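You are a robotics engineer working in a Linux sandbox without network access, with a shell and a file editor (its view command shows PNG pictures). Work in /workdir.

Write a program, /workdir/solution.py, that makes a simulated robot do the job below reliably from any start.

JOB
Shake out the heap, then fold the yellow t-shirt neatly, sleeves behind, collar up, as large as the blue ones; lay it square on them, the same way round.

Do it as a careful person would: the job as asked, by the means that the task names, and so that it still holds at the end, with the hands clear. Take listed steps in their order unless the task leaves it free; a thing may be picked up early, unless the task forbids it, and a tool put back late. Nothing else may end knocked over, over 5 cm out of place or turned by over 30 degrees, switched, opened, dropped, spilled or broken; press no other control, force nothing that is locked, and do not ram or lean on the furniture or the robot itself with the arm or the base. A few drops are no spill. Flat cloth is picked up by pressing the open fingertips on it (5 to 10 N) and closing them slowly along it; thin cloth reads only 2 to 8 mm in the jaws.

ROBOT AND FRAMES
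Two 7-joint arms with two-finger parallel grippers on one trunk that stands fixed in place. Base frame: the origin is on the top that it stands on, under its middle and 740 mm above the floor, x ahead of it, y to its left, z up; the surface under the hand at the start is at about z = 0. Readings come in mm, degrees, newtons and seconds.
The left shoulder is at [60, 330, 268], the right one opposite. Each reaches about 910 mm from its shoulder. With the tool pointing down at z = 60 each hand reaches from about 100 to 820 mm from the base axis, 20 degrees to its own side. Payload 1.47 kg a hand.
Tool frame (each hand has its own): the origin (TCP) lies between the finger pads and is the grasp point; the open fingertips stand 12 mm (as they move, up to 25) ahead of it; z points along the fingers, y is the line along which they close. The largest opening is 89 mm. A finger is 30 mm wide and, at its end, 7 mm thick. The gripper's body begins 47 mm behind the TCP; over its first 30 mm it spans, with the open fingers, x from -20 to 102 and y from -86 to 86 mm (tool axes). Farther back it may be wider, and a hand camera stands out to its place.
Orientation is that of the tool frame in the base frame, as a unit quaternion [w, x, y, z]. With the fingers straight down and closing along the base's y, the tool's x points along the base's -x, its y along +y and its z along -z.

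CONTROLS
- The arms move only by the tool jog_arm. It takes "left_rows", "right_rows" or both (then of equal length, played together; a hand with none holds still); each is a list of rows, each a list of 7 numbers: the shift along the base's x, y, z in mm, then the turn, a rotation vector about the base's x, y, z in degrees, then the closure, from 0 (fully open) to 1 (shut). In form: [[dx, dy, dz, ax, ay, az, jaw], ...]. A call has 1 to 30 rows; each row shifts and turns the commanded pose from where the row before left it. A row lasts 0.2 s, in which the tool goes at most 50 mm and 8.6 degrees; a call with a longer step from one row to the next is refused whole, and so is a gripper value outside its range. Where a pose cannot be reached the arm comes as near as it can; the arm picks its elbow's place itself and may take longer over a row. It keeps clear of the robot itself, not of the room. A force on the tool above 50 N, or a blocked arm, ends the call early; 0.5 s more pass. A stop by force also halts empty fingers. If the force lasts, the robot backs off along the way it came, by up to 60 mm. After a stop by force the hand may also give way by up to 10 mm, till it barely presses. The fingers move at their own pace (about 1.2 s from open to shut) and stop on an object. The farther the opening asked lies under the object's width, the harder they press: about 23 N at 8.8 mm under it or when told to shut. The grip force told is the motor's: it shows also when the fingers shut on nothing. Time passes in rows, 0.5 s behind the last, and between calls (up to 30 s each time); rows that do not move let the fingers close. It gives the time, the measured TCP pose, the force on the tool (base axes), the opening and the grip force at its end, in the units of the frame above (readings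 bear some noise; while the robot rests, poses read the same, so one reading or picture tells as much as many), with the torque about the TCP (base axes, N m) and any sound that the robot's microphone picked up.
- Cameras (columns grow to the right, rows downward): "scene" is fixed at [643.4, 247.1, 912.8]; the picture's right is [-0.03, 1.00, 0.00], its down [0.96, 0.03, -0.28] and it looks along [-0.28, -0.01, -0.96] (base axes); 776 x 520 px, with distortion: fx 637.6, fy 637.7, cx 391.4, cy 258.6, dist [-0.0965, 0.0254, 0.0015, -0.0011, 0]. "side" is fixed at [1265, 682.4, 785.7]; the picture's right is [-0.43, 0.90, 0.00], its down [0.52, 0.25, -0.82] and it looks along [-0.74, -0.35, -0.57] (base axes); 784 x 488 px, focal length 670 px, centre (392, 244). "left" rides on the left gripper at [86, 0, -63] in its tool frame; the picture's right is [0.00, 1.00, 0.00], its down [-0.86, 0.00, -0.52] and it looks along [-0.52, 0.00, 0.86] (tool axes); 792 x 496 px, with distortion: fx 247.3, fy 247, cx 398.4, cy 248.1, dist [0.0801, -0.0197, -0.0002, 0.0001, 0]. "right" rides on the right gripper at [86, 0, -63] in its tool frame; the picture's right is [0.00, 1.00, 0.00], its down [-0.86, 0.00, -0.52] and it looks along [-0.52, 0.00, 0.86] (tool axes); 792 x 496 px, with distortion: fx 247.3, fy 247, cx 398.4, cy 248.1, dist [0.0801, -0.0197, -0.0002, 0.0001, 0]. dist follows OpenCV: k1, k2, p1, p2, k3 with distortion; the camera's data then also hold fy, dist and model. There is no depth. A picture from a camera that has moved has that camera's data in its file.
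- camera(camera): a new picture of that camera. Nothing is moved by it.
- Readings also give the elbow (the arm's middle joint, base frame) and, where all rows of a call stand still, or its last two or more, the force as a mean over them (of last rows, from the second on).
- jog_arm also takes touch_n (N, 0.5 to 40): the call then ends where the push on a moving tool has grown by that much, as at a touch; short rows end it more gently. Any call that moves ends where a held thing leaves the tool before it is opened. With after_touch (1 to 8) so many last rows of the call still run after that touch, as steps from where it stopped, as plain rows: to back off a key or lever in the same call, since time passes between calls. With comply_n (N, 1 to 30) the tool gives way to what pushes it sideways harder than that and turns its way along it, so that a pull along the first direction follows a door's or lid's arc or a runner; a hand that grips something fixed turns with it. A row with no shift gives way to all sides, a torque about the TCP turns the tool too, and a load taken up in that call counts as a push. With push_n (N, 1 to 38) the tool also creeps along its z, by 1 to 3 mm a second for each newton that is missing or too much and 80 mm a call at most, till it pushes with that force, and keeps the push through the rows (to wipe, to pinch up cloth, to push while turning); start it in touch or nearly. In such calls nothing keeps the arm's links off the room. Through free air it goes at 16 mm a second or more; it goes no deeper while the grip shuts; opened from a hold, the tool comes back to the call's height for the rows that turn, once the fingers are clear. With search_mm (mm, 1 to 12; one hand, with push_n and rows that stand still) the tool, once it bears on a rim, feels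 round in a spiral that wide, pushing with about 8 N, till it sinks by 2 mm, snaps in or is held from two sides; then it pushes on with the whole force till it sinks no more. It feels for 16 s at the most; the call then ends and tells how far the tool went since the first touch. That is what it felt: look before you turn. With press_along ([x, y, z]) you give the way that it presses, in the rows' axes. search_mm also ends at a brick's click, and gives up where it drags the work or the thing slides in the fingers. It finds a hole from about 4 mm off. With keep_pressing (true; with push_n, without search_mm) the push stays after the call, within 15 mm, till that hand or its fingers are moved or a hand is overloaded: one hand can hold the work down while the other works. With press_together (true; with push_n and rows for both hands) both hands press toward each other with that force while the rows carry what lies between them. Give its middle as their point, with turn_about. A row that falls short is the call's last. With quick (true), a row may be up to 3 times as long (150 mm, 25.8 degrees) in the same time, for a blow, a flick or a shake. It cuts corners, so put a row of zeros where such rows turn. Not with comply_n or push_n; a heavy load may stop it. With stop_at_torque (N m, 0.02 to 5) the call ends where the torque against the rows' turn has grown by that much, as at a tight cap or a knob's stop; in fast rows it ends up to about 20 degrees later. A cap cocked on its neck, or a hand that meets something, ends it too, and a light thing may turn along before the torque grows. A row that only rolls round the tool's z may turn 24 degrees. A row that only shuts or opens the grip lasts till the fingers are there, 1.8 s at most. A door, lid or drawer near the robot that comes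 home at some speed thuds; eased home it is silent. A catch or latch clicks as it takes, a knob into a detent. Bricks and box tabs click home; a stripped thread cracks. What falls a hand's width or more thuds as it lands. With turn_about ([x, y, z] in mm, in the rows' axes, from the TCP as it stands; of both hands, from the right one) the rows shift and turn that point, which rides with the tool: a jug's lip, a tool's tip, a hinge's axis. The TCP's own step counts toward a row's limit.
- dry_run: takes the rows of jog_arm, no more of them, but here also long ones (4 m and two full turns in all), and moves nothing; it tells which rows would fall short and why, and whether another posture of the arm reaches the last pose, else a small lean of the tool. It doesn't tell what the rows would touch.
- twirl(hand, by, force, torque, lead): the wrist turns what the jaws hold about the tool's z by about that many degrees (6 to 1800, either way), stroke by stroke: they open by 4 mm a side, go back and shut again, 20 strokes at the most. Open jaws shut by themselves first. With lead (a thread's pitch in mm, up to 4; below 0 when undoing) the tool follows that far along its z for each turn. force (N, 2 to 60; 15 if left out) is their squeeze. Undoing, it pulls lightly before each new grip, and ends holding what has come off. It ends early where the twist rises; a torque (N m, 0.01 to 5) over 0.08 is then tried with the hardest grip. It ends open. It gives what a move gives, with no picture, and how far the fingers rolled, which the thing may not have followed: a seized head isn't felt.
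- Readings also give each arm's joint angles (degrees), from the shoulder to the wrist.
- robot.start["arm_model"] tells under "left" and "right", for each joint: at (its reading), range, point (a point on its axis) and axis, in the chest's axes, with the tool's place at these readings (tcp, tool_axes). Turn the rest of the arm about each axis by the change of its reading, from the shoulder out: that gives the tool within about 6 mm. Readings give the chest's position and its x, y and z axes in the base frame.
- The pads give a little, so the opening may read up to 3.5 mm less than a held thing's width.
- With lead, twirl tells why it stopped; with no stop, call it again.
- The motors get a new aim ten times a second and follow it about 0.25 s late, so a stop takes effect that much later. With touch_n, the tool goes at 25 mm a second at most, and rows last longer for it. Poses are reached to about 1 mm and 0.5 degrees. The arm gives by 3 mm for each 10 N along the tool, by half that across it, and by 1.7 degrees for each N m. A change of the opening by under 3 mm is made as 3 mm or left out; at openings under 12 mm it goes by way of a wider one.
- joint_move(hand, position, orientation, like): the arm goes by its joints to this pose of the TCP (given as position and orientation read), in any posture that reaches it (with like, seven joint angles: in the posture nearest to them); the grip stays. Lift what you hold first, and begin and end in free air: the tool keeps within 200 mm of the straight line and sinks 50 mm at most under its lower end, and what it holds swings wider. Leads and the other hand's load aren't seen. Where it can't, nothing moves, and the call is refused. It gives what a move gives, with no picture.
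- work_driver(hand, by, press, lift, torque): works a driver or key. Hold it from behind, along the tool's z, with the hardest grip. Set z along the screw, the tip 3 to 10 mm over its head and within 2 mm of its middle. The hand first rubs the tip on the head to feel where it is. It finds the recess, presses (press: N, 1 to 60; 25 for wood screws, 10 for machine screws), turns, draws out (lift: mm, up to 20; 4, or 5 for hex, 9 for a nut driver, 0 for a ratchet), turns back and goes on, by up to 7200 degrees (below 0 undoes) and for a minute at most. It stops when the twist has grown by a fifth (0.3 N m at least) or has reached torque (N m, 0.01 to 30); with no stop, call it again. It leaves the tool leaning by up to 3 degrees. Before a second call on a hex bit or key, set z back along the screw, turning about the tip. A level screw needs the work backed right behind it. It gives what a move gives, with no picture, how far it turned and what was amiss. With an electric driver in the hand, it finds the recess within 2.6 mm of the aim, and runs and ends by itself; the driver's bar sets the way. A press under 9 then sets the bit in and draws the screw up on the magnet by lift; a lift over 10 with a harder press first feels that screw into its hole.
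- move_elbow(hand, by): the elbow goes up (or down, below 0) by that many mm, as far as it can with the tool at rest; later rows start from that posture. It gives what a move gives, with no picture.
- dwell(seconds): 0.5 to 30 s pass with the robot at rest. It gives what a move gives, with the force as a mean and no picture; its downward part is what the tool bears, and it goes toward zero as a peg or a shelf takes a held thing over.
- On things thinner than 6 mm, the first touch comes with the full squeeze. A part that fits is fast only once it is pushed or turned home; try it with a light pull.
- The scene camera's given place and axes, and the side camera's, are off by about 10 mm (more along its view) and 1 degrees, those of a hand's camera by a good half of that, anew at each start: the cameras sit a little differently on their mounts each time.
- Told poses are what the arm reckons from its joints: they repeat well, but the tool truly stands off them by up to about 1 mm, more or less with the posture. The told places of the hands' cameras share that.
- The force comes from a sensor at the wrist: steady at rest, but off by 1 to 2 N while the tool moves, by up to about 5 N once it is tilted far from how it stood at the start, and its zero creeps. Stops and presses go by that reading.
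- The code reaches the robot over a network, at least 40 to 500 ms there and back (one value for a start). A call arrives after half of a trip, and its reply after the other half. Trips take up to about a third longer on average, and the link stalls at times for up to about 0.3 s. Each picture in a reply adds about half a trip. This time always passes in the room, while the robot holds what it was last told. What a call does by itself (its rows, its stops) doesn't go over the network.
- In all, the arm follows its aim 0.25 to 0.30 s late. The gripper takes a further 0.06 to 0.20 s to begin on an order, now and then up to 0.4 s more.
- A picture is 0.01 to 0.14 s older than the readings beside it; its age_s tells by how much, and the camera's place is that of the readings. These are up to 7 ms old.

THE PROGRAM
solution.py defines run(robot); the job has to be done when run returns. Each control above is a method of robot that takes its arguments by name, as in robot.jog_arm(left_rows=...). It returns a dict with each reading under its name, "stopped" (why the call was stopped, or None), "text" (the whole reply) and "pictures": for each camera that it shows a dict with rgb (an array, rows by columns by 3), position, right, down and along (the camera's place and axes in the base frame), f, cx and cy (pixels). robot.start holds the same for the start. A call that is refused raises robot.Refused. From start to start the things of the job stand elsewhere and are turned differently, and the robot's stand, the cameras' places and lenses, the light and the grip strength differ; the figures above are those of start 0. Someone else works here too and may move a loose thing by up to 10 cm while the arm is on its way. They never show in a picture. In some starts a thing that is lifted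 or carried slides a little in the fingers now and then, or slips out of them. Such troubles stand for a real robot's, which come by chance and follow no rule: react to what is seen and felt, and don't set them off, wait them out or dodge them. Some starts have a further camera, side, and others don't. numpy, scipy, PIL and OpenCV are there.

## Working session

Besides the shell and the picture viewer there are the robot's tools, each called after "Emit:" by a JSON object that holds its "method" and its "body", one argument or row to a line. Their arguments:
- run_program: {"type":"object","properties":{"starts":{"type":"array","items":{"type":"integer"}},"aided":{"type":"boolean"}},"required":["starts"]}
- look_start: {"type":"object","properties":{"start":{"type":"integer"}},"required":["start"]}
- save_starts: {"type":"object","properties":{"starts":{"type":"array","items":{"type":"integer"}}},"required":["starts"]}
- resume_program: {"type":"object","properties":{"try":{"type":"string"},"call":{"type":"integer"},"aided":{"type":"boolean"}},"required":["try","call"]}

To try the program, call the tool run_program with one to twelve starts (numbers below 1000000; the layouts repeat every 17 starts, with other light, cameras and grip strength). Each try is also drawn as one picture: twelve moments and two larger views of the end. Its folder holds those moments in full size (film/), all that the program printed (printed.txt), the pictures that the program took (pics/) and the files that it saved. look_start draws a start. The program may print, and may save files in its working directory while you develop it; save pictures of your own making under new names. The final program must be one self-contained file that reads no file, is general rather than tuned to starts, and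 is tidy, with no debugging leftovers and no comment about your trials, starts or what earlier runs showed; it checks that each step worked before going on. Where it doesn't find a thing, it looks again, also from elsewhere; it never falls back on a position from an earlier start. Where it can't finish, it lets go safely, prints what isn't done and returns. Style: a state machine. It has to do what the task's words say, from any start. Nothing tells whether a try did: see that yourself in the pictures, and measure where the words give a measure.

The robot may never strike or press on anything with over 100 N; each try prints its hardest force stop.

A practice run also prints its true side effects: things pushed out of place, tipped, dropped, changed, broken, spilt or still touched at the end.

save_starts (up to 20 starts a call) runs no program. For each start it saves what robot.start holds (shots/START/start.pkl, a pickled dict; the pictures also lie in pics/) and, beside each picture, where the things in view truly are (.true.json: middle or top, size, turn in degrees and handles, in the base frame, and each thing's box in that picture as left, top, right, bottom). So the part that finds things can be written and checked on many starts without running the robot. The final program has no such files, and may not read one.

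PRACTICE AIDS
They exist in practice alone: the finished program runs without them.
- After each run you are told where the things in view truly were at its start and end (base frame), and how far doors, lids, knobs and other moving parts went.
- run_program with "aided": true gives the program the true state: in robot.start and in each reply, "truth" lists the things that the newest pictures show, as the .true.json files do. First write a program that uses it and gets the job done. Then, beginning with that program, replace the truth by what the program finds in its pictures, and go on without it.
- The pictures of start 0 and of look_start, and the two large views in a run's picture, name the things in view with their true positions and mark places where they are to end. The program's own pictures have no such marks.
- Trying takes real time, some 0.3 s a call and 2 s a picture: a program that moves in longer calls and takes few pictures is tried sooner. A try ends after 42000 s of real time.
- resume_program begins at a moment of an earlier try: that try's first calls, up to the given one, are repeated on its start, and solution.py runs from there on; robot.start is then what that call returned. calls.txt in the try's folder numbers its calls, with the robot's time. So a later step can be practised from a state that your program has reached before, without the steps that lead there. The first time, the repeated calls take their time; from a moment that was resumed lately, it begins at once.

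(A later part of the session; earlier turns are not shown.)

View /tmp/m.jpg

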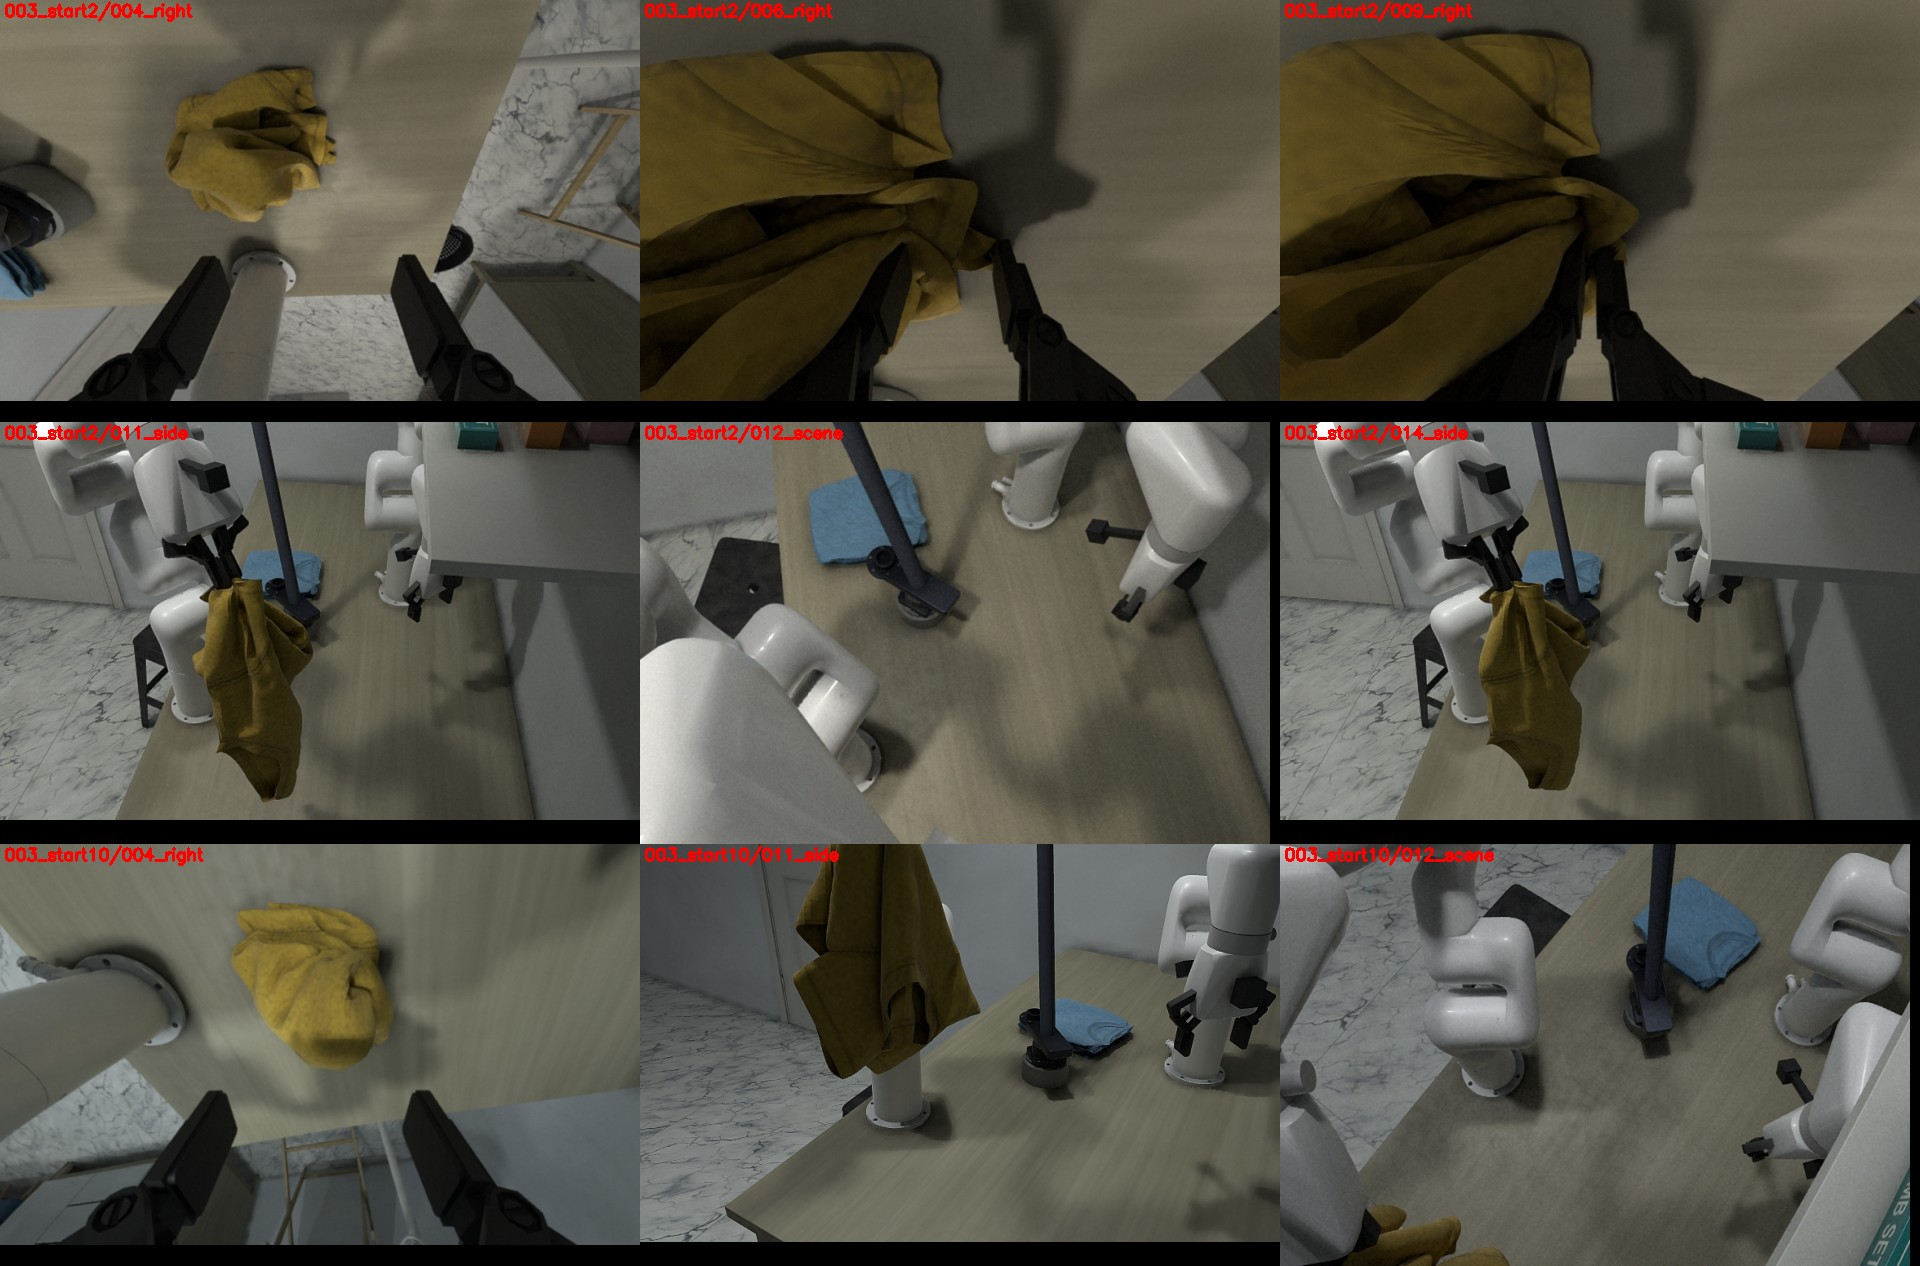

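```bash
cd /workdir; cat > /tmp/t1.py <<'E'
import sys; sys.path.insert(0,'dev')
from lib import *
from mont import mont
def chroma(rgb,s=0.8):
    f=cv2.GaussianBlur(rgb.astype('f4'),(0,0),s)+3; l=np.log(f)
    return (l[...,0]+l[...,1])/2-l[...,2],l[...,0]-l[...,1],f.mean(2)
for i in range(0,34,2):
    s=start(i); out=f'{i}'
    for cam in('scene','left','right'):
        t=json.load(open(f'shots/{i}/pics/000_{cam}.true.json'))['things']; y,rg,v=chroma(s['pictures'][cam]['rgb'])
        out+=f' |{cam[0]}'
        for th in t[:2]:
            l,tp,r,b=th['box']; sl=np.s_[max(tp,0):b,max(l,0):r]
            if y[sl].size<400: continue
            if 'yellow' in th['name']:
                m=y[sl]>.6
                if m.sum()>100: out+=' Y y%.2f/%.2f rg%.2f/%.2f v%d wood%.2f'%(*np.percentile(y[sl][m],[10,50]),*np.percentile(rg[sl][m],[2,98]),np.median(v[sl][m]),np.median(y[sl][~m]))
            else:
                m=(y[sl]<-.15)&(rg[sl]<-.15)
                if m.sum()>100: out+=' B y%.2f rg%.2f'%(np.median(y[sl][m]),np.median(rg[sl][m]))
    print(out)
E
python3 /tmp/t1.py; python3 - <<'E'
import pickle
s=pickle.load(open('/workdir/shots/0/start.pkl','rb')); print(s.keys()); print({k:v for k,v in s['pictures']['left'].items() if k!='rgb'}); print(s['arm_model']['left']['range'])
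E
```

```text
0 |s Y y0.78/0.92 rg0.15/0.21 v117 wood0.21 B y-0.31 rg-0.31 |l Y y0.69/0.87 rg0.10/0.21 v101 wood0.15 B y-0.35 rg-0.34 |r Y y0.70/0.89 rg0.11/0.22 v111 wood0.18 B y-0.36 rg-0.36
dict_keys(['stopped', 'text', 'time', 'left_position', 'left_orientation', 'left_force', 'left_ft_torque', 'left_width', 'left_gripper_force', 'left_joint angles', 'left_elbow', 'right_position', 'right_orientation', 'right_force', 'right_ft_torque', 'right_width', 'right_gripper_force', 'right_joint angles', 'right_elbow', 'chest position', 'chest axes', 'pictures', 'arm_model'])
{'position': array([225.7, 442. , 425.9]), 'right': array([-2.1e-03,  1.0e+00,  4.0e-04]), 'down': array([0.8563, 0.0016, 0.5166]), 'along': array([ 0.5166,  0.0014, -0.8563]), 'f': 247.3, 'cx': 398.4, 'cy': 248.1, 'fy': 247.0, 'dist': array([ 0.0801, -0.0197, -0.0002,  0.0001,  0.    ]), 'model': 'radial', 'age_s': 0.04}
[[-175.0, 175.0], [-116.0, 118.0], [-175.0, 175.0], [-3.0, 181.0], [-175.0, 175.0], [-95.0, 178.0], [-175.0, 175.0]]Traceback (most recent call last):
  File "/tmp/t1.py", line 13, in <module>
    l,tp,r,b=th['box']; sl=np.s_[max(tp,0):b,max(l,0):r]
             ~~^^^^^^^
KeyError: 'box'
```

```bash
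cd /workdir; sed -i "s/for th in t\[:2\]:/for th in [x for x in t if 'box' in x][:2]:/" /tmp/t1.py; python3 /tmp/t1.py
```

```text
0 |s Y y0.78/0.92 rg0.15/0.21 v117 wood0.21 B y-0.31 rg-0.31 |l Y y0.69/0.87 rg0.10/0.21 v101 wood0.15 B y-0.35 rg-0.34 |r Y y0.70/0.89 rg0.11/0.22 v111 wood0.18 B y-0.36 rg-0.36
2 |s Y y0.77/0.91 rg0.15/0.24 v77 wood0.21 |l Y y0.76/0.95 rg0.17/0.37 v74 wood0.19 |r Y y0.78/0.92 rg0.16/0.26 v91 wood0.21
4 |s Y y0.79/0.93 rg0.17/0.24 v64 wood0.19 B y-0.25 rg-0.22 |l |r Y y0.77/0.94 rg0.13/0.25 v54 wood0.17 B y-0.27 rg-0.26
6 |s Y y0.81/0.95 rg0.18/0.24 v96 wood0.23 |l Y y0.79/0.98 rg0.16/0.38 v68 wood0.21 |r Y y0.79/0.96 rg0.19/0.29 v98 wood0.26
8 |s Y y0.77/0.91 rg0.14/0.20 v112 wood0.20 B y-0.32 rg-0.33 |l Y y0.74/0.93 rg0.14/0.24 v84 wood0.20 B y-0.31 rg-0.31 |r Y y0.77/0.95 rg0.16/0.29 v85 wood0.24 B y-0.31 rg-0.31
10 |s Y y0.72/0.87 rg0.13/0.23 v69 wood0.13 B y-0.24 rg-0.47 |l Y y0.72/0.91 rg0.11/0.27 v62 wood0.14 |r Y y0.75/0.87 rg0.11/0.22 v84 wood0.15
12 |s Y y0.82/1.00 rg0.17/0.26 v58 wood0.24 B y-0.19 rg-0.22 |l Y y0.71/0.94 rg0.13/0.27 v51 wood0.18 B y-0.16 rg-0.20 |r Y y0.88/1.05 rg0.18/0.31 v50 wood0.26 B y-0.21 rg-0.25
14 |s Y y0.72/0.86 rg0.14/0.23 v107 wood0.15 B y-0.34 rg-0.32 |l Y y0.80/0.93 rg0.18/0.27 v146 wood0.23 B y-0.26 rg-0.24 |r B y-0.24 rg-0.24 B y-0.25 rg-0.25
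16 |s Y y0.81/0.97 rg0.17/0.28 v51 wood0.22 |l |r Y y0.81/0.96 rg0.18/0.27 v59 wood0.22
18 |s Y y0.82/0.97 rg0.20/0.27 v87 wood0.24 B y-0.26 rg-0.26 |l Y y0.81/0.98 rg0.17/0.32 v74 wood0.23 B y-0.25 rg-0.26 |r Y y0.68/0.81 rg0.06/0.18 v93 wood0.12 B y-0.41 rg-0.41
20 |s Y y0.71/0.84 rg0.13/0.18 v75 wood0.11 B y-0.20 rg-0.17 |l B y-0.19 rg-0.18 |r Y y0.74/0.87 rg0.14/0.26 v58 wood0.12 B y-0.28 rg-0.23
22 |s Y y0.82/0.99 rg0.17/0.27 v74 wood0.24 |l Y y0.66/0.84 rg0.15/0.22 v103 wood0.25 |r Y y0.83/0.99 rg0.15/0.25 v72 wood0.24 B y-0.22 rg-0.26
24 |s Y y0.78/0.93 rg0.15/0.25 v66 wood0.17 |l Y y0.76/0.96 rg0.17/0.34 v76 wood0.19 |r Y y0.84/1.00 rg0.17/0.31 v71 wood0.24
26 |s Y y0.79/0.94 rg0.15/0.24 v71 wood0.19 |l Y y0.79/0.99 rg0.17/0.32 v56 wood0.19 |r Y y0.74/0.88 rg0.15/0.21 v84 wood0.19
28 |s Y y0.84/0.99 rg0.18/0.27 v81 wood0.25 B y-0.26 rg-0.28 |l Y y0.78/0.99 rg0.17/0.29 v86 wood0.27 B y-0.25 rg-0.28 |r Y y0.81/0.99 rg0.17/0.31 v93 wood0.27 B y-0.27 rg-0.29
30 |s Y y0.82/0.98 rg0.15/0.26 v76 wood0.23 |l Y y0.63/0.71 rg0.03/0.07 v97 wood0.14 |r Y y0.80/0.99 rg0.15/0.26 v97 wood0.26
32 |s Y y0.77/0.92 rg0.13/0.21 v62 wood0.16 |l |r Y y0.82/0.95 rg0.14/0.18 v70 wood0.20
```

```bash
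cd /workdir; cat > src/c_body.py <<'E'


# ---------------------------------------------------------------- the controls

WIDEST = 89.0


def fingertip(opening):
    """How far the fingertips stand ahead of the TCP at this opening."""
    return np.sqrt(55.0 ** 2 - (opening / 2 - 8.2) ** 2) - 29.7


class Body:
    """The robot's controls with its newest readings."""

    def __init__(self, robot):
        self.robot, self.now = robot, robot.start
        chest = np.array(robot.start["chest position"], float)
        self.arms = {hand: Arm(robot.start["arm_model"][hand], chest, hand == "left") for hand in HANDS}
        self.opening = {hand: WIDEST for hand in HANDS}

    def call(self, control, **arguments):
        self.now = getattr(self.robot, control)(**arguments)
        return self.now

    def look(self, camera):
        return View(self.robot.camera(camera=camera)["pictures"][camera])

    def pose(self, hand):
        w, x, y, z = self.now[hand + "_orientation"]
        return np.array(self.now[hand + "_position"], float), Rotation.from_quat([x, y, z, w]).as_matrix()

    def posture(self, hand):
        return np.radians(self.now[hand + "_joint angles"])

    def spheres(self, hand):
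        return self.arms[hand].spheres(self.posture(hand)[None])[0]

    def width(self, hand):
        return self.now[hand + "_width"]

    def swing(self, hand, goal, splits=3):
        """Go straight by the joints to a posture, in pieces that keep the tool near a straight line."""
        start = self.posture(hand)
        if np.abs(goal - start).max() < 0.02:
            return
        steps = np.linspace(0, 1, 13)[:, None]
        path, frames = self.arms[hand].pose(start + steps * (goal - start))
        direct = (segment_distance(path, path[0], path[-1]).max() < 150
                  and path[:, 2].min() > min(path[0, 2], path[-1, 2]) - 35)
        if direct or not splits:
            x, y, z, w = Rotation.from_matrix(frames[-1]).as_quat()
            try:
                reply = self.call("joint_move", hand=hand, position=path[-1].tolist(),
                                  orientation=[float(w), float(x), float(y), float(z)],
                                  like=np.degrees(goal).tolist())
            except self.robot.Refused as refusal:
                if not splits:
                    raise Trouble(f"the {hand} arm may not go there: {refusal}")
            else:
                if reply["stopped"]:
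                    raise Trouble(f"the {hand} arm was stopped: {reply['stopped']}")
                return
        self.swing(hand, (start + goal) / 2, splits - 1)
        self.swing(hand, goal, splits - 1)


class Rows:
    """Rows for one hand or both, built from poses and then played."""

    def __init__(self, body, hands):
        self.body = body
        self.poses = {hand: body.pose(hand) for hand in hands}
        self.opening = {hand: body.opening[hand] for hand in hands}
        self.rows = {hand: [] for hand in hands}

    def to(self, poses, speed=240.0, opening=None, least=1):
        """Go to the poses at a speed in mm/s, the jaws going evenly to an opening."""
        shifts = {hand: poses[hand][0] - self.poses[hand][0] for hand in poses}
        turns = {hand: np.degrees(turn_between(self.poses[hand][1], poses[hand][1])) for hand in poses}
        count = max(least, *(int(np.ceil(max(norm(shifts[hand]) * 5 / speed, norm(turns[hand]) / max(8.2, speed / 30))))
                             for hand in poses))
        for hand in poses:
            goal = self.opening[hand] if opening is None else opening
            for gap in np.linspace(self.opening[hand], goal, count + 1)[1:]:
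                self.rows[hand].append(np.r_[shifts[hand] / count, turns[hand] / count, 1 - gap / WIDEST])
            self.poses[hand], self.opening[hand] = poses[hand], goal
        return self

    def by(self, shift, speed=240.0, opening=None, least=1):
        return self.to({hand: (p + shift, frame) for hand, (p, frame) in self.poses.items()}, speed, opening, least)

    def rest(self, count):
        return self.by(np.zeros(3), least=count)

    def play(self, **options):
        rows = {hand: np.array(rows) for hand, rows in self.rows.items()}
        for first in range(0, len(next(iter(rows.values()))), 30):
            part = {hand: rows[hand][first:first + 30] for hand in rows}
            if any(norm(r[:, :3]).max() > 49.9 or norm(r[:, 3:6]).max() > 8.5 for r in part.values()):
                options["quick"] = True
            reply = self.body.call("jog_arm", **{hand + "_rows": part[hand].tolist() for hand in part}, **options)
            for hand in part:
                reached = part[hand][-1, 6] == part[hand][0, 6] or not reply["stopped"]
                self.body.opening[hand] = (1 - part[hand][-1, 6]) * WIDEST if reached else self.body.width(hand)
            if reply["stopped"]:
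                raise Trouble(f"the move was stopped: {reply['stopped']}")
E
cat > src/d_sight.py <<'E'


# ---------------------------------------------------------------- seeing

CAMERA_PLACE = np.array([86.0, 0.0, -63.0])
CAMERA_AXES = np.array([[0, 1, 0], [-0.857, 0, -0.515], [-0.515, 0, 0.857]])
FINGER_SPHERES = np.array([(0, side * y, z, r) for side in (-1, 1)
                           for y, z, r in ((49, 3, 15), (50, -14, 17), (54, -32, 21), (72, -48, 24))]
                          + [(0, 0, -85, 44)], float)
POLE_SPHERES = np.array([(*(np.array(a) + t * np.subtract(b, a)), radius + 8) for a, b, radius in POLE
                         for t in np.linspace(0, 1, int(norm(np.subtract(b, a)) / radius) + 2)])


def tints(rgb, blur=0.8):
    """Warmth (yellow against blue), redness (red against green) and brightness of each pixel."""
    smooth = cv2.GaussianBlur(rgb.astype(np.float32), (0, 0), blur) + 3
    red, green, blue = np.moveaxis(np.log(smooth), -1, 0)
    return (red + green) / 2 - blue, red - green, smooth.mean(2)


def yellowness(rgb):
    """Above 0 on the yellow shirt."""
    warmth, redness, brightness = tints(rgb)
    least = 0.54 - 0.14 * np.clip((35 - brightness) / 20, 0, 1)
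    return np.minimum(warmth - least, np.minimum(redness + 0.05, 0.3 + 0.2 * warmth - redness) * 3)


def blueness(rgb):
    """Above 0 on the blue shirts."""
    warmth, redness, _ = tints(rgb, 1.2)
    return np.minimum(-0.09 - warmth, -0.1 - redness)


def grey_warmth(warmth, redness, brightness):
    """The warmth of grey things in a picture: the colder of its two peaks, grey and wood."""
    usable = (brightness > 45) & (brightness < 235) & (redness > -0.2)
    counts, edges = np.histogram(warmth[usable], bins=120, range=(-0.4, 0.8))
    counts, levels = np.sqrt(ndi.gaussian_filter1d(counts.astype(float), 2.5)), (edges[1:] + edges[:-1]) / 2
    wood = ndi.maximum_filter1d(np.r_[counts[27:], np.zeros(27)], 11)
    score = (counts + 0.05 * counts.max()) * (wood + 0.25 * counts.max()) * np.exp(-((levels - 0.04) / 0.3) ** 2)
    return levels[score.argmax()]


def find_room(views, bases):
    """Fit the table's outline to the wood in the views; the walls are where no veined floor shows beyond it."""
    step = 6
    line = np.arange(-1410, 1411, step)
    cells = np.stack([*np.meshgrid(line, line, indexing="ij"), np.zeros((len(line),) * 2)], -1)
    wood, plain, veins = np.zeros((3,) + cells.shape[:2], np.float32)
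    for view in views:
        warmth, redness, brightness = tints(view.rgb, 1.2)
        warmth = warmth - grey_warmth(warmth, redness, brightness)
        telling = (brightness > 35) & (warmth > -0.2) & (warmth < 0.8) & (redness > -0.25)
        votes = np.where(telling, np.where(warmth > 0.135, 1, -1), 0).astype(np.float32)
        shade = np.log(view.rgb.mean(2, dtype=np.float32) + 5)
        grain = np.abs(cv2.GaussianBlur(shade, (0, 0), 1.5) - cv2.GaussianBlur(shade, (0, 0), 4))
        grain = cv2.medianBlur(np.clip(grain * 3000, 0, 255).astype(np.uint8), 31).astype(np.float32)
        pixels = view.project(cells)
        votes = cv2.remap(votes, pixels, None, cv2.INTER_NEAREST) * (norm(cells - view.position) < 3 * view.position[2])
        wood += votes > 0
        plain += votes < 0
        veins += (votes < 0) * cv2.remap(grain, pixels, None, cv2.INTER_NEAREST)
    score = np.where(wood > 0, 1, np.where(plain > 0, -0.6, 0)).astype(np.float32)
    fits = []
    for angle in np.arange(180.0):
        turned = cv2.warpAffine(score, cv2.getRotationMatrix2D((len(line) // 2,) * 2, -angle, 1), score.shape)
        inside = cv2.boxFilter(turned, -1, (int(TABLE_DEPTH / step), int(TABLE_LENGTH / step)),
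                               normalize=False, borderType=cv2.BORDER_CONSTANT)
        for base in bases:
            inside[np.abs(line - base @ heading(angle)) > TABLE_LENGTH / 2 - 30] = -1e8
            inside[:, np.abs(line - base @ heading(angle + 90)) > TABLE_DEPTH / 2 - 30] = -1e8
        i, j = np.unravel_index(inside.argmax(), inside.shape)
        fits.append((inside[i, j], angle, line[i], line[j]))
    _, angle, middle_u, middle_v = max(fits)
    u, v = cells @ heading(angle) - middle_u, cells @ heading(angle + 90) - middle_v
    known = (plain > 0) & (wood == 0)

    def floor_share(beyond, beside):
        strip = known & (beyond > 30) & (beyond < 300) & beside
        return (veins[strip] > 25 * plain[strip]).sum() / (50 + strip.sum())

    side = np.sign(sum(s * (floor_share(s * u - TABLE_LENGTH / 2, np.abs(v) < 300)
                            - floor_share(s * v - TABLE_DEPTH / 2, np.abs(u) < TABLE_LENGTH / 2)) for s in (1, -1))) or 1
    return Room(angle - 180 * (side < 0), side * middle_u + TABLE_LENGTH / 2, side * middle_v + TABLE_DEPTH / 2)


def unhidden(eye, points, spheres):
    """Whether each point can be seen from the eye past the spheres (x, y, z, radius). Eyes may be many."""
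    rays = points - eye[..., None, :]
    length = norm(rays)[..., None]
    centres = spheres[..., :3] - eye[..., None, :]
    along = rays @ np.swapaxes(centres, -1, -2) / length
    nearest = np.clip(along, 0, length)
    squares = (centres ** 2).sum(-1)[..., None, :] - 2 * along * nearest + nearest ** 2
    return (squares > spheres[..., None, :, 3] ** 2).all(-1)


def with_radii(centres, radii):
    return np.concatenate([centres, np.broadcast_to(radii[:, None], centres.shape[:-1] + (1,))], -1)


def own_blinds(centres, position, frame):
    """The spheres of an arm that can stand before its own hand camera."""
    fingers = position[..., None, :] + FINGER_SPHERES[:, :3] @ np.swapaxes(frame, -1, -2)
    return np.concatenate([with_radii(centres[..., :WRIST, :], RADII[:WRIST] + 10),
                           with_radii(fingers, FINGER_SPHERES[:, 3])], -2)


class Chart:
    """A level square as seen from above, put together from views, the most trusted first."""

    def __init__(self, centre, half, views, room, height=4.0, step=2.0):
        self.step, self.height = step, height
        self.origin = at_height(centre, height) - [half, half, 0]
        line = np.arange(int(2 * half / step) // 5 * 5) * step
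        self.cells = self.origin + np.stack([*np.meshgrid(line, line), np.zeros((len(line),) * 2)], -1)
        self.source = np.full(self.cells.shape[:2], -1)
        self.layers = []
        coarse = self.cells[2::5, 2::5]
        for index, view in enumerate(views):
            pixels = view.project(self.cells)
            clear = unhidden(view.position, coarse.reshape(-1, 3), view.blinds).reshape(coarse.shape[:2])
            if view.position[2] > SHELF_HEIGHT:
                for level in (SHELF_HEIGHT, min(SHELF_HEIGHT + 200, view.position[2])):
                    crossing = coarse + (view.position - coarse) * level / view.position[2]
                    clear &= crossing @ room.axes[1] < room.wall - SHELF_DEPTH - 15
            seen = np.kron(clear, np.ones((5, 5), bool))
            seen &= ((pixels > 2) & (pixels < np.array(view.rgb.shape[1::-1]) - 3)).all(-1)
            self.source[seen & (self.source < 0)] = index
            self.layers.append((view, pixels, seen))

    def each(self, measure):
        """A measure of the pictures on the chart, view by view, with what each view sees."""
        return [(cv2.remap(measure(view.rgb), pixels, None, cv2.INTER_LINEAR), seen)
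                for view, pixels, seen in self.layers]

    def merged(self, measure, unknown=-1):
        layers = self.each(measure)
        merged = np.full_like(layers[0][0], unknown)
        for index, (values, _) in enumerate(layers):
            merged[self.source == index] = values[self.source == index]
        return merged

    def index(self, points):
        return (np.asarray(points)[..., :2] - self.origin[:2]) / self.step

    def place(self, indices):
        indices = np.asarray(indices, float)
        return self.origin + np.concatenate([indices * self.step, 0 * indices[..., :1]], -1)

    def at(self, values, points):
        column, row = np.moveaxis(self.index(points), -1, 0)
        return ndi.map_coordinates(values, [np.ravel(row), np.ravel(column)], order=1, mode="nearest").reshape(row.shape)


def largest_patch(mask):
    labels, count = ndi.label(ndi.binary_opening(mask, iterations=1))
    if not count:
        return np.zeros_like(mask)
    return ndi.binary_fill_holes(labels == np.bincount(labels.ravel())[1:].argmax() + 1)


class Pile:
    """The blue shirts: middle, the direction of their collars, width and length, height."""

    def __init__(self, centre, up, size, height):
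        self.centre, self.up, self.size, self.height = at_height(centre, 0), up, np.array(size, float), height
        self.side = np.cross(up, UP)

    def outside(self, points):
        d = np.abs(np.stack([(points - self.centre) @ self.side, (points - self.centre) @ self.up], -1)) - self.size / 2
        return norm(np.maximum(d, 0)) + np.minimum(d.max(-1), 0)


class Outline:
    """The yellow shirt's outline on a chart."""

    def __init__(self, chart, mask):
        self.chart, self.mask = chart, mask
        self.area = mask.sum() * chart.step ** 2
        self.depth = (ndi.distance_transform_edt(mask) - ndi.distance_transform_edt(~mask)) * chart.step
        self.points = chart.cells[::4, ::4][mask[::4, ::4]]
        self.centre = self.points.mean(0)
        contour = max(cv2.findContours(mask.astype(np.uint8), cv2.RETR_EXTERNAL, cv2.CHAIN_APPROX_NONE)[0], key=len)
        self.rim = chart.place(contour[:, 0])

    def inside(self, points):
        """How far inside the outline the points lie."""
        return self.chart.at(self.depth, points)

    def inward(self, point, radius=55):
        """The direction in which the cloth lies from a point of the rim."""
        return unit(self.points[norm(self.points - at_height(point, self.chart.height)) < radius].mean(0)
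                    - at_height(point, self.chart.height))
E
cat > src/e_moves.py <<'E'


# ---------------------------------------------------------------- handling the cloth

PINCH_OPENING, PINCH_FORCE = 42.0, 7.0
HOVER, LOW = 130.0, 34.0


class Reach:
    """A coarse table of how hard it is for a hand to be at a place, with its best lean."""
    LEVELS = np.array([25, 160, 300, 440, 580, 720])
    LINE = np.arange(-950, 951, 50.0)

    def __init__(self, planner, hand):
        arm = planner.arms[hand]
        self.base = arm.base
        cells = np.stack(np.meshgrid(self.LINE, self.LINE, self.LEVELS, indexing="ij"), -1)
        near = (norm(cells[..., :2]) < 960) & (planner.room.on_table(cells + arm.base) > -330)
        away = cells[near]
        costs = []
        for extra in (0, 25, -25):
            radius, z = norm(away[:, :2]), away[:, 2]
            lean = np.maximum(np.clip((z - 200) * 0.22, 0, 75) * np.clip((radius - 220) / 250, 0, 1),
                              np.clip((np.hypot(radius, 0.5 * z) - 660) * 0.27, 0, 70)) + extra
            lean = np.where(z < 100, np.clip(lean, -30, 30), np.minimum(lean, 90))
            q, miss = arm.postures(away + arm.base, tool_down(bearing(away), lean, bearing(away)), planner.rng, 0)
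            costs.append(planner.strain(hand, q, miss) + (lean / np.where(z < 100, 25, 70)) ** 2)
        self.costs = np.full(near.shape, 40.0)
        self.costs[near] = np.minimum(np.min(costs, 0), 40)

    def cost(self, points):
        x, y, z = np.moveaxis(points - self.base, -1, 0)
        index = [(x - self.LINE[0]) / 50, (y - self.LINE[0]) / 50, np.interp(z, self.LEVELS, range(len(self.LEVELS)))]
        return ndi.map_coordinates(self.costs, np.reshape(index, (3, -1)), order=1, mode="nearest").reshape(x.shape)


class Grip:
    """Where to pinch: a point, the bearing along which the jaws close, and by how much that may differ."""

    def __init__(self, point, closing, play=25.0, height=6.0, opening=PINCH_OPENING):
        self.point, self.closing, self.play = at_height(point, height), float(closing), play
        self.opening = opening

    def keys(self, yaw):
        tcp = self.point + UP * (fingertip(self.opening) + 3)
        return [Key(tcp + UP * (HOVER - 30), yaw, 12, 35, self.play + 10), Key(tcp, yaw, 0, 30, self.play)]


class Handler:
    """Looks at the cloth, pinches it, carries it and lets it go."""

    def __init__(self, body, room):
        self.body, self.room = body, room
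        self.planner = Planner(body.arms, room)
        self.rng = self.planner.rng
        self.reach = {hand: Reach(self.planner, hand) for hand in HANDS}

    # ---- going about with empty hands

    def travel(self, goals, floor=HOVER):
        """Bring empty hands to these postures, one after the other."""
        body, planner = self.body, self.planner
        for order in (list(goals), list(goals)[::-1]):
            stands = {hand: body.posture(hand) for hand in HANDS}
            routes = []
            for hand in order:
                others = body.arms[other(hand)].spheres(stands[other(hand)][None])[0]
                clear = planner.clearance(hand, goals[hand][None], others)[0] > 8
                route = planner.route(hand, stands[hand], goals[hand], others, floor) if clear else None
                if route is None:
                    break
                routes.append((hand, route))
                stands[hand] = goals[hand]
            else:
                for hand, route in routes:
                    for posture in route:
                        body.swing(hand, posture)
                return
        raise Trouble("no free way for the arms")

    def aside(self, hand, busy):
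        """A posture for an idle hand, clear of the other arm in all the given places."""
        arm, now = self.body.arms[hand], self.body.posture(hand)
        around = self.rng.uniform(-170, 170, 300)
        places = arm.base + heading(around) * self.rng.uniform(220, 450, (300, 1)) + UP * self.rng.uniform(190, 330, (300, 1))
        q, miss = arm.postures(places, tool_down(around + self.rng.uniform(-60, 60, 300)), self.rng, 0.2)
        q, miss = np.r_[now[None], q], np.r_[0, miss]
        gap = sphere_gaps(arm.spheres(q)[:, 4:], RADII[4:], busy[:, :3], busy[:, 3]).min(1)
        cost = self.planner.strain(hand, q, miss) + (np.maximum(110 - gap, 0) / 25) ** 2 + np.abs(q - now).max(1)
        cost[0] -= 1.5
        return q[cost.argmin()]

    def lookout(self, hand, points, weights, others, watcher=None):
        """A posture in which the hand's camera sees the most of the points, from as steeply above as can be."""
        arm, count = self.body.arms[hand], 260
        middle = np.average(points, 0, weights + 1e-6)
        size = np.clip(norm(points - middle).max(), 170, 330)
        eyes = middle + self.rng.normal(size=(count, 3)) * [130, 130, 0]
        eyes += (arm.base - middle) * self.rng.uniform(0, 0.7, (count, 1)) ** 2
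        eyes[:, 2] = size * self.rng.uniform(1.15, 1.9, count).clip(260 / size, 600 / size)
        level = tool_down(bearing(eyes - arm.base) + self.rng.uniform(-130, 130, count))
        aim = unit(middle + self.rng.normal(size=(count, 3)) * [40, 40, 0] - eyes)
        pivot = np.cross(level @ unit([-0.33, 0, 0.94]), aim)
        frames = spin(unit(pivot) * np.arcsin(norm(pivot))[:, None]) @ level
        places = eyes - frames @ CAMERA_PLACE
        q, miss = arm.postures(places, frames, self.rng, 0.3)
        centres = arm.spheres(q)
        local = (points - eyes[:, None]) @ frames @ CAMERA_AXES.T
        seen = (np.abs(local[..., 0]) < 1.35 * local[..., 2]) & (np.abs(local[..., 1]) < 0.9 * local[..., 2])
        seen &= unhidden(eyes, points, own_blinds(centres, places, frames))
        seen &= unhidden(eyes, points, POLE_SPHERES if others is None else np.r_[POLE_SPHERES, with_radii(others, RADII + 12)])
        steep = unit(eyes[:, None] - points)[..., 2]
        cost = (self.planner.strain(hand, q, miss, others) + 0.25 * np.abs(q - self.body.posture(hand)).max(1)
                + 12 * np.average(1 - seen * steep ** 1.5, 1, weights + 1e-6) + 30 * (places[:, 2] < 200))
        if watcher is not None:
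            eye, watched = watcher
            cost += 25 * (~unhidden(np.tile(eye, (count, 1)), watched, with_radii(centres, RADII + 20))).mean(1)
        best = cost.argmin()
        return cost[best], q[best], eyes[best], seen[best]

    def view(self, camera):
        """A new picture, with the spheres that may hide things in it."""
        view = self.body.look(camera)
        view.blinds = np.concatenate([POLE_SPHERES] + [
            own_blinds(self.body.spheres(hand), *self.body.pose(hand)) if hand == camera
            else with_radii(self.body.spheres(hand), RADII + 14) for hand in HANDS])
        return view

    def survey(self, points):
        """Views of the points from both hands and from the scene camera, the best first."""
        points = points[self.rng.permutation(len(points))[:90]]
        ones = np.ones(len(points))
        found = {hand: self.lookout(hand, points, ones, None) for hand in HANDS}
        first = min(HANDS, key=lambda hand: found[hand][0])
        _, posture, eye, seen = found[first]
        others = self.body.arms[first].spheres(posture[None])[0]
        second = self.lookout(other(first), points, ones + 5 * ~seen, others, (eye, points))[1]
        self.travel({other(first): second, first: posture})
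        return [self.view(camera) for camera in (first, other(first), "scene")]

    # ---- pinching and carrying

    def plan(self, keys):
        """Courses along the keys of one hand or both, or None."""
        for order in {tuple(keys), tuple(keys)[::-1]}:
            courses, others = {}, None
            for hand in order:
                courses[hand] = self.planner.shape(hand, keys[hand], others=others)
                if not courses[hand].ok:
                    break
                others = self.body.arms[hand].spheres(courses[hand].postures)
            else:
                return courses
            if len(courses) == 1:
                return None
        return None

    @staticmethod
    def poses(courses, index):
        return {hand: (course.positions[index], course.frames[index]) for hand, course in courses.items()}

    def pinch(self, courses, opening=PINCH_OPENING):
        """Go to the courses' first key, come down to the second and pinch the cloth up."""
        goals = {hand: course.postures[0] for hand, course in courses.items()}
        if len(courses) == 1:
            (hand, course), = courses.items()
            busy = with_radii(self.body.arms[hand].spheres(course.postures), RADII).reshape(-1, 4)
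            cloth = [(*at_height(p, z), 130) for p in course.positions for z in np.arange(0, p[2], 150)]
            goals = {other(hand): self.aside(other(hand), np.r_[busy, cloth]), **goals}
        self.travel(goals)
        down = self.poses(courses, 1)
        near = {hand: (p + 35 * UP, frame) for hand, (p, frame) in down.items()}
        Rows(self.body, courses).to(near, 150, opening, 4).to(down, 90).play()
        (Rows(self.body, courses).rest(3).by(0.6 * UP, opening=0.0, least=6)
         .play(push_n=PINCH_FORCE, press_along=[0, 0, -1]))

    def holding(self, hands):
        return all(1.0 < self.body.width(hand) < 30 for hand in hands)

    def lay_options(self, grips, span, hang, footprint, sides=(1, -1), liking=None):
        """Keys for lifting the cloth by its grips, shaking it and laying it out by drawing it along, the best first.
        The footprint's points are given as (behind the grips, to the first grip's side)."""
        room = self.room
        u, v, angle = np.meshgrid(np.arange(room.end - TABLE_LENGTH, room.end, 35.0),
                                  np.arange(room.wall - TABLE_DEPTH, room.wall, 35.0), np.arange(0, 360, 15.0))
        ends = u.reshape(-1, 1) * room.axes[0] + v.reshape(-1, 1) * room.axes[1]
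        ahead = heading(angle.ravel())
        keep = (self.free(ends) > 20) & (self.free(ends - 0.8 * hang * ahead) > -40)
        ends, ahead = ends[keep], ahead[keep]
        offsets = [0.0] if len(grips) == 1 else [span / 2, -span / 2]
        options = []
        for side in sides[:len(grips)]:
            across = side * np.cross(UP, ahead)
            spread = ends[:, None] - footprint[:, :1] * ahead[:, None] + footprint[:, 1:] * across[:, None]
            room_cost = (np.maximum(30 - self.free(spread), 0) ** 2).mean(1) / 60
            starts = ends - (hang + 40) * ahead
            for offset in offsets:
                room_cost += np.maximum(70 - self.free(starts + offset * across, False), 0) ** 2 / 600
            if liking is not None:
                room_cost += liking(ends, ahead, across)
            for hands in [(hand, other(hand))[:len(grips)] for hand in HANDS]:
                cost = room_cost + sum(self.reach[hand].cost(grip.point + 25 * UP) for hand, grip in zip(hands, grips))
                for share in (1.0, 0.75):
                    top = share * (hang + 50)
                    path = np.stack([starts + t * (ends - starts) + UP * (top + t * (LOW - top))
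                                     for t in (0, 0.3, 0.65, 1)], 1)
                    total = cost + 4 * (share < 1)
                    for hand, offset in zip(hands, offsets):
                        total = total + self.reach[hand].cost(path + offset * across[:, None]).max(1)
                    if len(grips) == 2:
                        leftward = across * (1 if hands[0] == "left" else -1)
                        total += (np.maximum(np.abs(bearing(leftward * [1, 1, 0]) % 360 - 90), 45) - 45) ** 2 / 900
                    for i in np.argsort(total)[:60]:
                        options.append((total[i], hands, path[i], ahead[i], across[i]))
        tried = []
        for cost, hands, path, ahead, across in sorted(options, key=lambda option: option[0]):
            if cost > 45:
                return
            if any(h == hands and norm(p - path).max() < 80 and a @ across > 0 for h, p, a in tried):
                continue
            tried.append((hands, path, across))
            yield cost, self.lay_keys(dict(zip(hands, grips)), dict(zip(hands, offsets)), path, ahead, across), ahead

    def lay_keys(self, grips, offsets, path, ahead, across):
        hands = list(grips)
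        middle = np.mean([grip.point for grip in grips.values()], 0)
        turn = 0.0
        if len(hands) == 2:
            first = grips[hands[0]].point - grips[hands[1]].point
            flip = 1 if hands[0] == "left" else -1
            turn = wrap(bearing(flip * across) - 90) - wrap(bearing(flip * first) - 90)
        keys = {}
        for hand in hands:
            grip, base = grips[hand], self.body.arms[hand].base
            end = path[-1] + offsets[hand] * across
            outward = bearing(grip.point - base)
            last_outward = outward + wrap(bearing(end - base) - outward)
            yaw = outward + wrap(2 * (grip.closing + 90 - outward)) / 2
            if len(hands) == 2:
                last_yaw = yaw + turn + wrap(2 * (bearing(across) - yaw - turn)) / 2
            else:
                last_yaw = last_outward + wrap(2 * (bearing(across) - last_outward)) / 2
            if abs((yaw - outward + last_yaw - last_outward) / 2) > 95:
                half = 180 * np.sign(yaw - outward + last_yaw - last_outward)
                yaw, last_yaw = yaw - half, last_yaw - half
            swing = 35 if len(hands) == 2 else 70
            rise = []
            for t, z in ((0.1, 0.3), (0.55, 0.8)):
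                arm = spin(np.radians(t * turn) * UP) @ (grip.point - middle)
                arm = unit(arm) * (norm(arm) + t * t * (abs(offsets[hand]) - norm(arm)))
                place = at_height(middle + t * (path[0] - middle) + arm, z * path[0, 2])
                rise.append(Key(place, yaw + t * (last_yaw - yaw), 80 * z, 70 * z, swing + 15))
            down = [Key(p + offsets[hand] * across, last_yaw, roll, pitch, swing)
                    for p, roll, pitch in zip(path, (85, 75, 55, 35), (65, 55, 45, 35))]
            keys[hand] = grip.keys(yaw) + rise + down + [Key(at_height(end + 25 * ahead, HOVER), last_yaw, 40, 40, swing)]
        return keys

    def free(self, points, edges=True):
        """How far the points lie from all that the cloth should not lie on."""
        gaps = [self.room.from_walls(points), self.room.pile.outside(points),
                segment_distance(points * [1, 1, 0], (10, 0, 0), (-60, 0, 0)) - 55]
        gaps += [norm((points - arm.base)[..., :2]) - 70 for arm in self.body.arms.values()]
        return np.minimum.reduce(gaps + [self.room.on_table(points) + 15] * edges)

    def let_go(self, courses, opening=50.0):
        """Open where the hands are and leave by the courses' last key."""
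        (Rows(self.body, courses).by(1.5 * UP, opening=opening, least=3).by(1.0 * UP, least=2)
         .to(self.poses(courses, -1), 200).by(20 * UP, opening=WIDEST, least=2).play())
E
cat > dev/mock0.py <<'E'
"""kinematics-only stand-in for the robot: catches exceptions"""
import sys; sys.path.insert(0,'/workdir/dev')
from lib import *
class Refused(Exception): pass
class Kin:
    Refused=Refused
    def __init__(s,i):
        s.start=start(i); s.arms=arms_of(s.start); s.q={h:np.radians(s.start[h+'_joint angles']) for h in HANDS}; s.w={h:88.8 for h in HANDS}; s.t=0
        a,e,w=ROOMS[i%17]; s.room=Room(a,e,w); s.pl=Planner(s.arms,s.room); s.minc=999; s.i=i
        th={}
        for f in glob.glob(f'/workdir/shots/{i}/pics/*.true.json'):
            for t in json.load(open(f))['things']: th[(t['name'],t['centre'][2])]=t
        s.truth=s.start['truth']=sorted(th.values(),key=lambda t:(t['name'][0]!='y',-t['centre'][2]))
    def reply(s,stopped=None):
        r=dict(stopped=stopped,text='',time=round(s.t,1),truth=s.truth)
        for h in HANDS:
            p,R=s.arms[h].pose(s.q[h][None]); x,y,z,w=Rotation.from_matrix(R[0]).as_quat()
            r.update({h+'_position':p[0].tolist(),h+'_orientation':[w,x,y,z],h+'_joint angles':np.degrees(s.q[h]).tolist(),h+'_width':max(s.w[h],4),h+'_force':[0,0,0],h+'_gripper_force':0})
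        return r
    def check(s,what):
        c=min(s.pl.clearance(h,s.q[h][None],s.arms[other(h)].spheres(s.q[other(h)][None])[0])[0] for h in HANDS)
        if c<10 and c<s.minc-3: print('   MOCK clearance',round(c),what)
        s.minc=c if c<10 else 999
    def jog_arm(s,left_rows=None,right_rows=None,quick=False,**k):
        rows={h:np.array(r) for h,r in(('left',left_rows),('right',right_rows)) if r is not None}
        cmd={h:[a[0] for a in s.arms[h].pose(s.q[h][None])] for h in rows}; n=len(next(iter(rows.values())))
        assert n<=30 and not(quick and 'push_n' in k)
        for j in range(n):
            for h,r in rows.items():
                assert norm(r[j,:3])<=50*(1+2*quick) and norm(r[j,3:6])<=8.6*(1+2*quick) and 0<=r[j,6]<=1,r[j]
                cmd[h]=[cmd[h][0]+r[j,:3],spin(np.radians(r[j,3:6]))@cmd[h][1]]
                q,m=s.arms[h].follow(s.q[h][None],*cmd[h],4); s.q[h]=q[0]; s.w[h]=89*(1-r[j,6])
                if m[0]>10: print('   MOCK miss',h,m)
            s.check('jog')
        s.t+=n*.2+.5; return s.reply()
    def joint_move(s,hand,position,orientation,like):
        a=s.q[hand]; b=np.radians(like)
        for t in np.linspace(0,1,12): s.q[hand]=a+t*(b-a); s.check('jm')
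        s.t+=1.5+np.abs(b-a).max()*1.5; return s.reply()
    def dwell(s,seconds): s.t+=seconds; return s.reply()
    def camera(s,camera):
        p=dict(s.start['pictures'][camera])
        if camera in HANDS:
            P,R=[a[0] for a in s.arms[camera].pose(s.q[camera][None])]; ax=CAMERA_AXES@R.T
            p.update(position=P+R@CAMERA_PLACE,right=ax[0],down=ax[1],along=ax[2])
        v=View(p); im=np.zeros_like(p['rgb']); im[:]=(130,120,100)
        cv2.fillPoly(im,[v.project(np.array(s.truth[0]['corners'])*[1,1,0]).astype('i4')],(150,120,40)); p['rgb']=im
        return dict(stopped=None,text='',pictures={camera:p},truth=s.truth)
E
cat > dev/aid.py <<'E'
"""logging wrapper round the robot"""
import sys; sys.path.insert(0,'/workdir/dev')
from lib import *
class Logged:
    def __init__(s,robot):
        s.r=robot; s.start=robot.start; s.Refused=robot.Refused; s.t0=s.tl=time.time(); s.n=0; s.f=open('log.pkl','wb'); s.yellow=None; s.t=0; s.note(robot.start)
        print('clock',time.strftime('%H:%M:%S'))
    def note(s,r):
        for t in r.get('truth') or []:
            if 'yellow' in t['name']: s.yellow=t
    def __getattr__(s,name):
        def f(**k):
            t=time.time(); think=t-s.tl
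            try: r=getattr(s.r,name)(**k)
            except s.Refused as e: print('REFUSED',name,e,flush=True); s.tl=time.time(); raise
            s.n+=1; s.note(r); s.tl=time.time()
            pickle.dump((name,k,{a:b for a,b in r.items() if a!='pictures'}),s.f); s.f.flush()
            dt=(r.get('time') or s.t)-s.t; s.t+=dt; rows=k.get('left_rows') or k.get('right_rows') or []
            print(s.n,name,k.get('camera') or k.get('hand') or len(rows),'push'*('push_n' in k),'| think %.1f real %.0f/%.0f t %.1f(+%.1f)'%(think,s.tl-t,s.tl-s.t0,s.t,dt),r['stopped'] or '',
              *([f"{h[0]}{np.round(r[h+'_position']).astype(int).tolist()} w{r[h+'_width']:.1f} f{norm(np.array(r[h+'_force'])):.0f}" for h in HANDS] if 'left_position' in r else []),
              *(['dq %.0f'%np.abs(np.array(k['like'])-r[k['hand']+'_joint angles']).max()] if name=='joint_move' else []),flush=True)
            return r
        return f
def true_pile(truth):
    t=max([t for t in truth if 'blue' in t['name']],key=lambda t:t['centre'][2])
    return Pile(t['centre'],heading(t['yaw']+90),t['size'][:2],41)
def chart_picture(chart,outline=None,marks=()):
    im=np.ascontiguousarray(chart.merged(lambda rgb:rgb,0)[...,::-1]); im=np.clip(im*(110/max(np.median(im[chart.source>=0]),1)),0,255).astype('u1')
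    if outline is not None: im[tuple(np.round(chart.index(outline.rim)).astype(int).T[::-1])]=(0,0,255)
    im=np.ascontiguousarray(im.transpose(1,0,2)[::-1,::-1]); n=len(im)-1
    for name,p in marks:
        i=chart.index(p); c=(int(n-i[1]),int(n-i[0])); cv2.circle(im,c,3,(255,0,0),-1); cv2.putText(im,name,(c[0]+4,c[1]-4),0,.45,(255,255,255),1)
    return im
E
cat > solution.py <<'E'
import sys; sys.path.insert(0,'/workdir/dev')
from aid import *
import traceback
NAMES=['H1','H2','S1','S2']
def layout(robot):
    return min(range(34),key=lambda i:np.abs(np.array(start(i)['left_position'])-robot.start['left_position']).max())
class Exp:
    def __init__(s,robot,variant):
        s.robot=robot; s.body=Body(robot); s.k=0; s.variant=variant
        views=[View(p) for k,p in robot.start['pictures'].items() if k!='side']
        s.room=find_room(views,[a.base for a in s.body.arms.values()]); s.room.pile=true_pile(robot.start['truth'])
        print('room',bearing(s.room.axes[0]),s.room.end,s.room.wall)
        s.h=Handler(s.body,s.room)
    def see(s,points):
        views=s.h.survey(points); t=s.robot.yellow; s.k+=1
        chart=Chart(points.mean(0),500,views,s.room); mask=largest_patch((chart.merged(yellowness)>0)&(s.room.on_table(chart.cells)>-80))
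        s.o=Outline(chart,mask); s.c=dict(zip(NAMES,np.array(t['own_corners'],float))); s.c['N']=np.array(t['neck'],float)
        print('SEE',s.k,'area %.0f'%s.o.area,'open',t['lies_open'],'top',t['top_z'],{k:(v.tolist(),round(float(s.o.inside(v)))) for k,v in s.c.items()},flush=True)
        print('   dists',{a+b:round(float(norm(s.c[a]-s.c[b]))) for i,a in enumerate(s.c) for b in list(s.c)[i+1:]})
        cv2.imwrite(f'chart{s.k}.jpg',chart_picture(chart,s.o,s.c.items()))
    def grip(s,tip,play=25):
        d=s.o.inward(tip); return Grip(tip+d*(34 if s.o.inside(tip)<12 else 22),bearing(d),play)
    def lay(s,grips,span,hang,wide,style):
        foot=np.array([(b,a) for b in np.linspace(-20,hang,7) for a in np.linspace(-wide/2,wide/2,5)])
        for n,(cost,keys,ahead) in enumerate(s.h.lay_options(grips,span,hang,foot)):
            courses=s.h.plan(keys); print('  option',n,'%.1f'%cost,list(keys),bool(courses))
            if courses or n>14: break
        if not courses: raise Trouble('no plan')
        for h,c in courses.items(): print('  ',h,c.positions.round().tolist(),'strain %.1f'%c.strain)
        s.h.pinch(courses); P=lambda i:s.h.poses(courses,i)
        rows=Rows(s.body,courses).by(25*UP,130).to(P(2),300).to(P(3),420).to(P(4),420)
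        if style=='swing':
            for _ in range(2): rows.by(ahead*70-UP*70,500).to(P(4),500)
        elif style=='wide':
            rows.by(ahead*140-UP*50,400).to(P(4),400).by(ahead*140-UP*50,400).to(P(4),400)
        elif style=='jerk':
            for _ in range(2): rows.by(-UP*145,740).to(P(4),740)
        rows.rest(2).play()
        t=s.robot.yellow; print('HANG',{k:v for k,v in zip(NAMES+['N'],t['own_corners']+[t['neck']])},t['lies_open'])
        s.body.look('side')
        Rows(s.body,courses).to(P(5),350).to(P(6),350).to(P(7),300).play()
        s.h.let_go(courses)
        end=np.mean([c.positions[-2] for c in courses.values()],0)*[1,1,0]; s.ahead=ahead
        s.robot.dwell(seconds=1); s.robot.dwell(seconds=1)
        s.see(end-foot[:,:1]*ahead+foot[:,1:]*np.cross(UP,ahead))
    def pair(s,a,b,style):
        D={'H1H2':(290,480,520),'S1S2':(480,430,520),'H1S2':(520,360,560),'H2S1':(520,360,560),'H1S1':(330,480,480),'H2S2':(330,480,480)}[a+b]
        print('PAIR',a,b); s.lay([s.grip(s.c[a],40),s.grip(s.c[b],40)],*D,style)
    def go(s):
        c=np.array(s.robot.yellow['centre'])*[1,1,0]; first,style,pref=s.variant
        s.see(c+heading(np.arange(0,360,15.))*150)
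        if first=='tip': tip=s.o.rim[(norm(s.o.rim-s.o.centre)).argmax()]
        else: tip=s.c[first]
        s.lay([s.grip(tip)],0,450,200,style)
        tip=s.o.rim[(s.o.rim@s.ahead).argmin()]
        s.lay([s.grip(tip)],0,580,240,style)
        for k in range(2):
            def cost(p): return sum(max(float(s.o.inside(s.c[x]))-10,0) for x in(p[:2],p[2:]))+max(170-norm(s.c[p[:2]]-s.c[p[2:]]),0)
            P={p:cost(p)+(0 if p[0]+p[2]==pref[k] or (pref[k]=='D' and p in('H1S2','H2S1')) else 25) for p in('H1H2','S1S2','H1S2','H2S1','H1S1','H2S2')}
            print(P); p=min(P,key=P.get); s.pair(p[:2],p[2:],style)
VARIANTS={2:('tip','swing',['HH','SS']),9:('S1','wide',['SS','HH']),5:('tip','jerk',['D','HH']),0:('tip','wide',['HH','HH']),6:('N','jerk',['D','SS']),3:('S1','swing',['HH','HH'])}
def run(robot):
    i=layout(robot); print('start',i); robot=Logged(robot)
    try: Exp(robot,VARIANTS[i]).go()
    except Exception: traceback.print_exc(file=sys.stdout)
E
mkdir -p /tmp/w; cd /tmp/w; cat > /tmp/t2.py <<'E'
import sys; sys.path.insert(0,'/workdir/dev'); sys.path.insert(0,'/workdir')
from mock0 import *
import solution
solution.run(Kin(int(sys.argv[1])))
E
time python3 /tmp/t2.py 2 | cut -c1-260
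```

```text
start 2
clock 20:58:02
Traceback (most recent call last):
  File "/workdir/solution.py", line 64, in run
    try: Exp(robot,VARIANTS[i]).go()
         ~~~^^^^^^^^^^^^^^^^^^^
  File "/workdir/solution.py", line 11, in __init__
    s.room=find_room(views,[a.base for a in s.body.arms.values()]); s.room.pile=true_pile(robot.start['truth'])
                                                                                ~~~~~~~~~^^^^^^^^^^^^^^^^^^^^^^
  File "/workdir/dev/aid.py", line 25, in true_pile
    t=max([t for t in truth if 'blue' in t['name']],key=lambda t:t['centre'][2])
ValueError: max() iterable argument is empty
real	0m1.050s
user	0m0.904s
sys	0m0.282s
```

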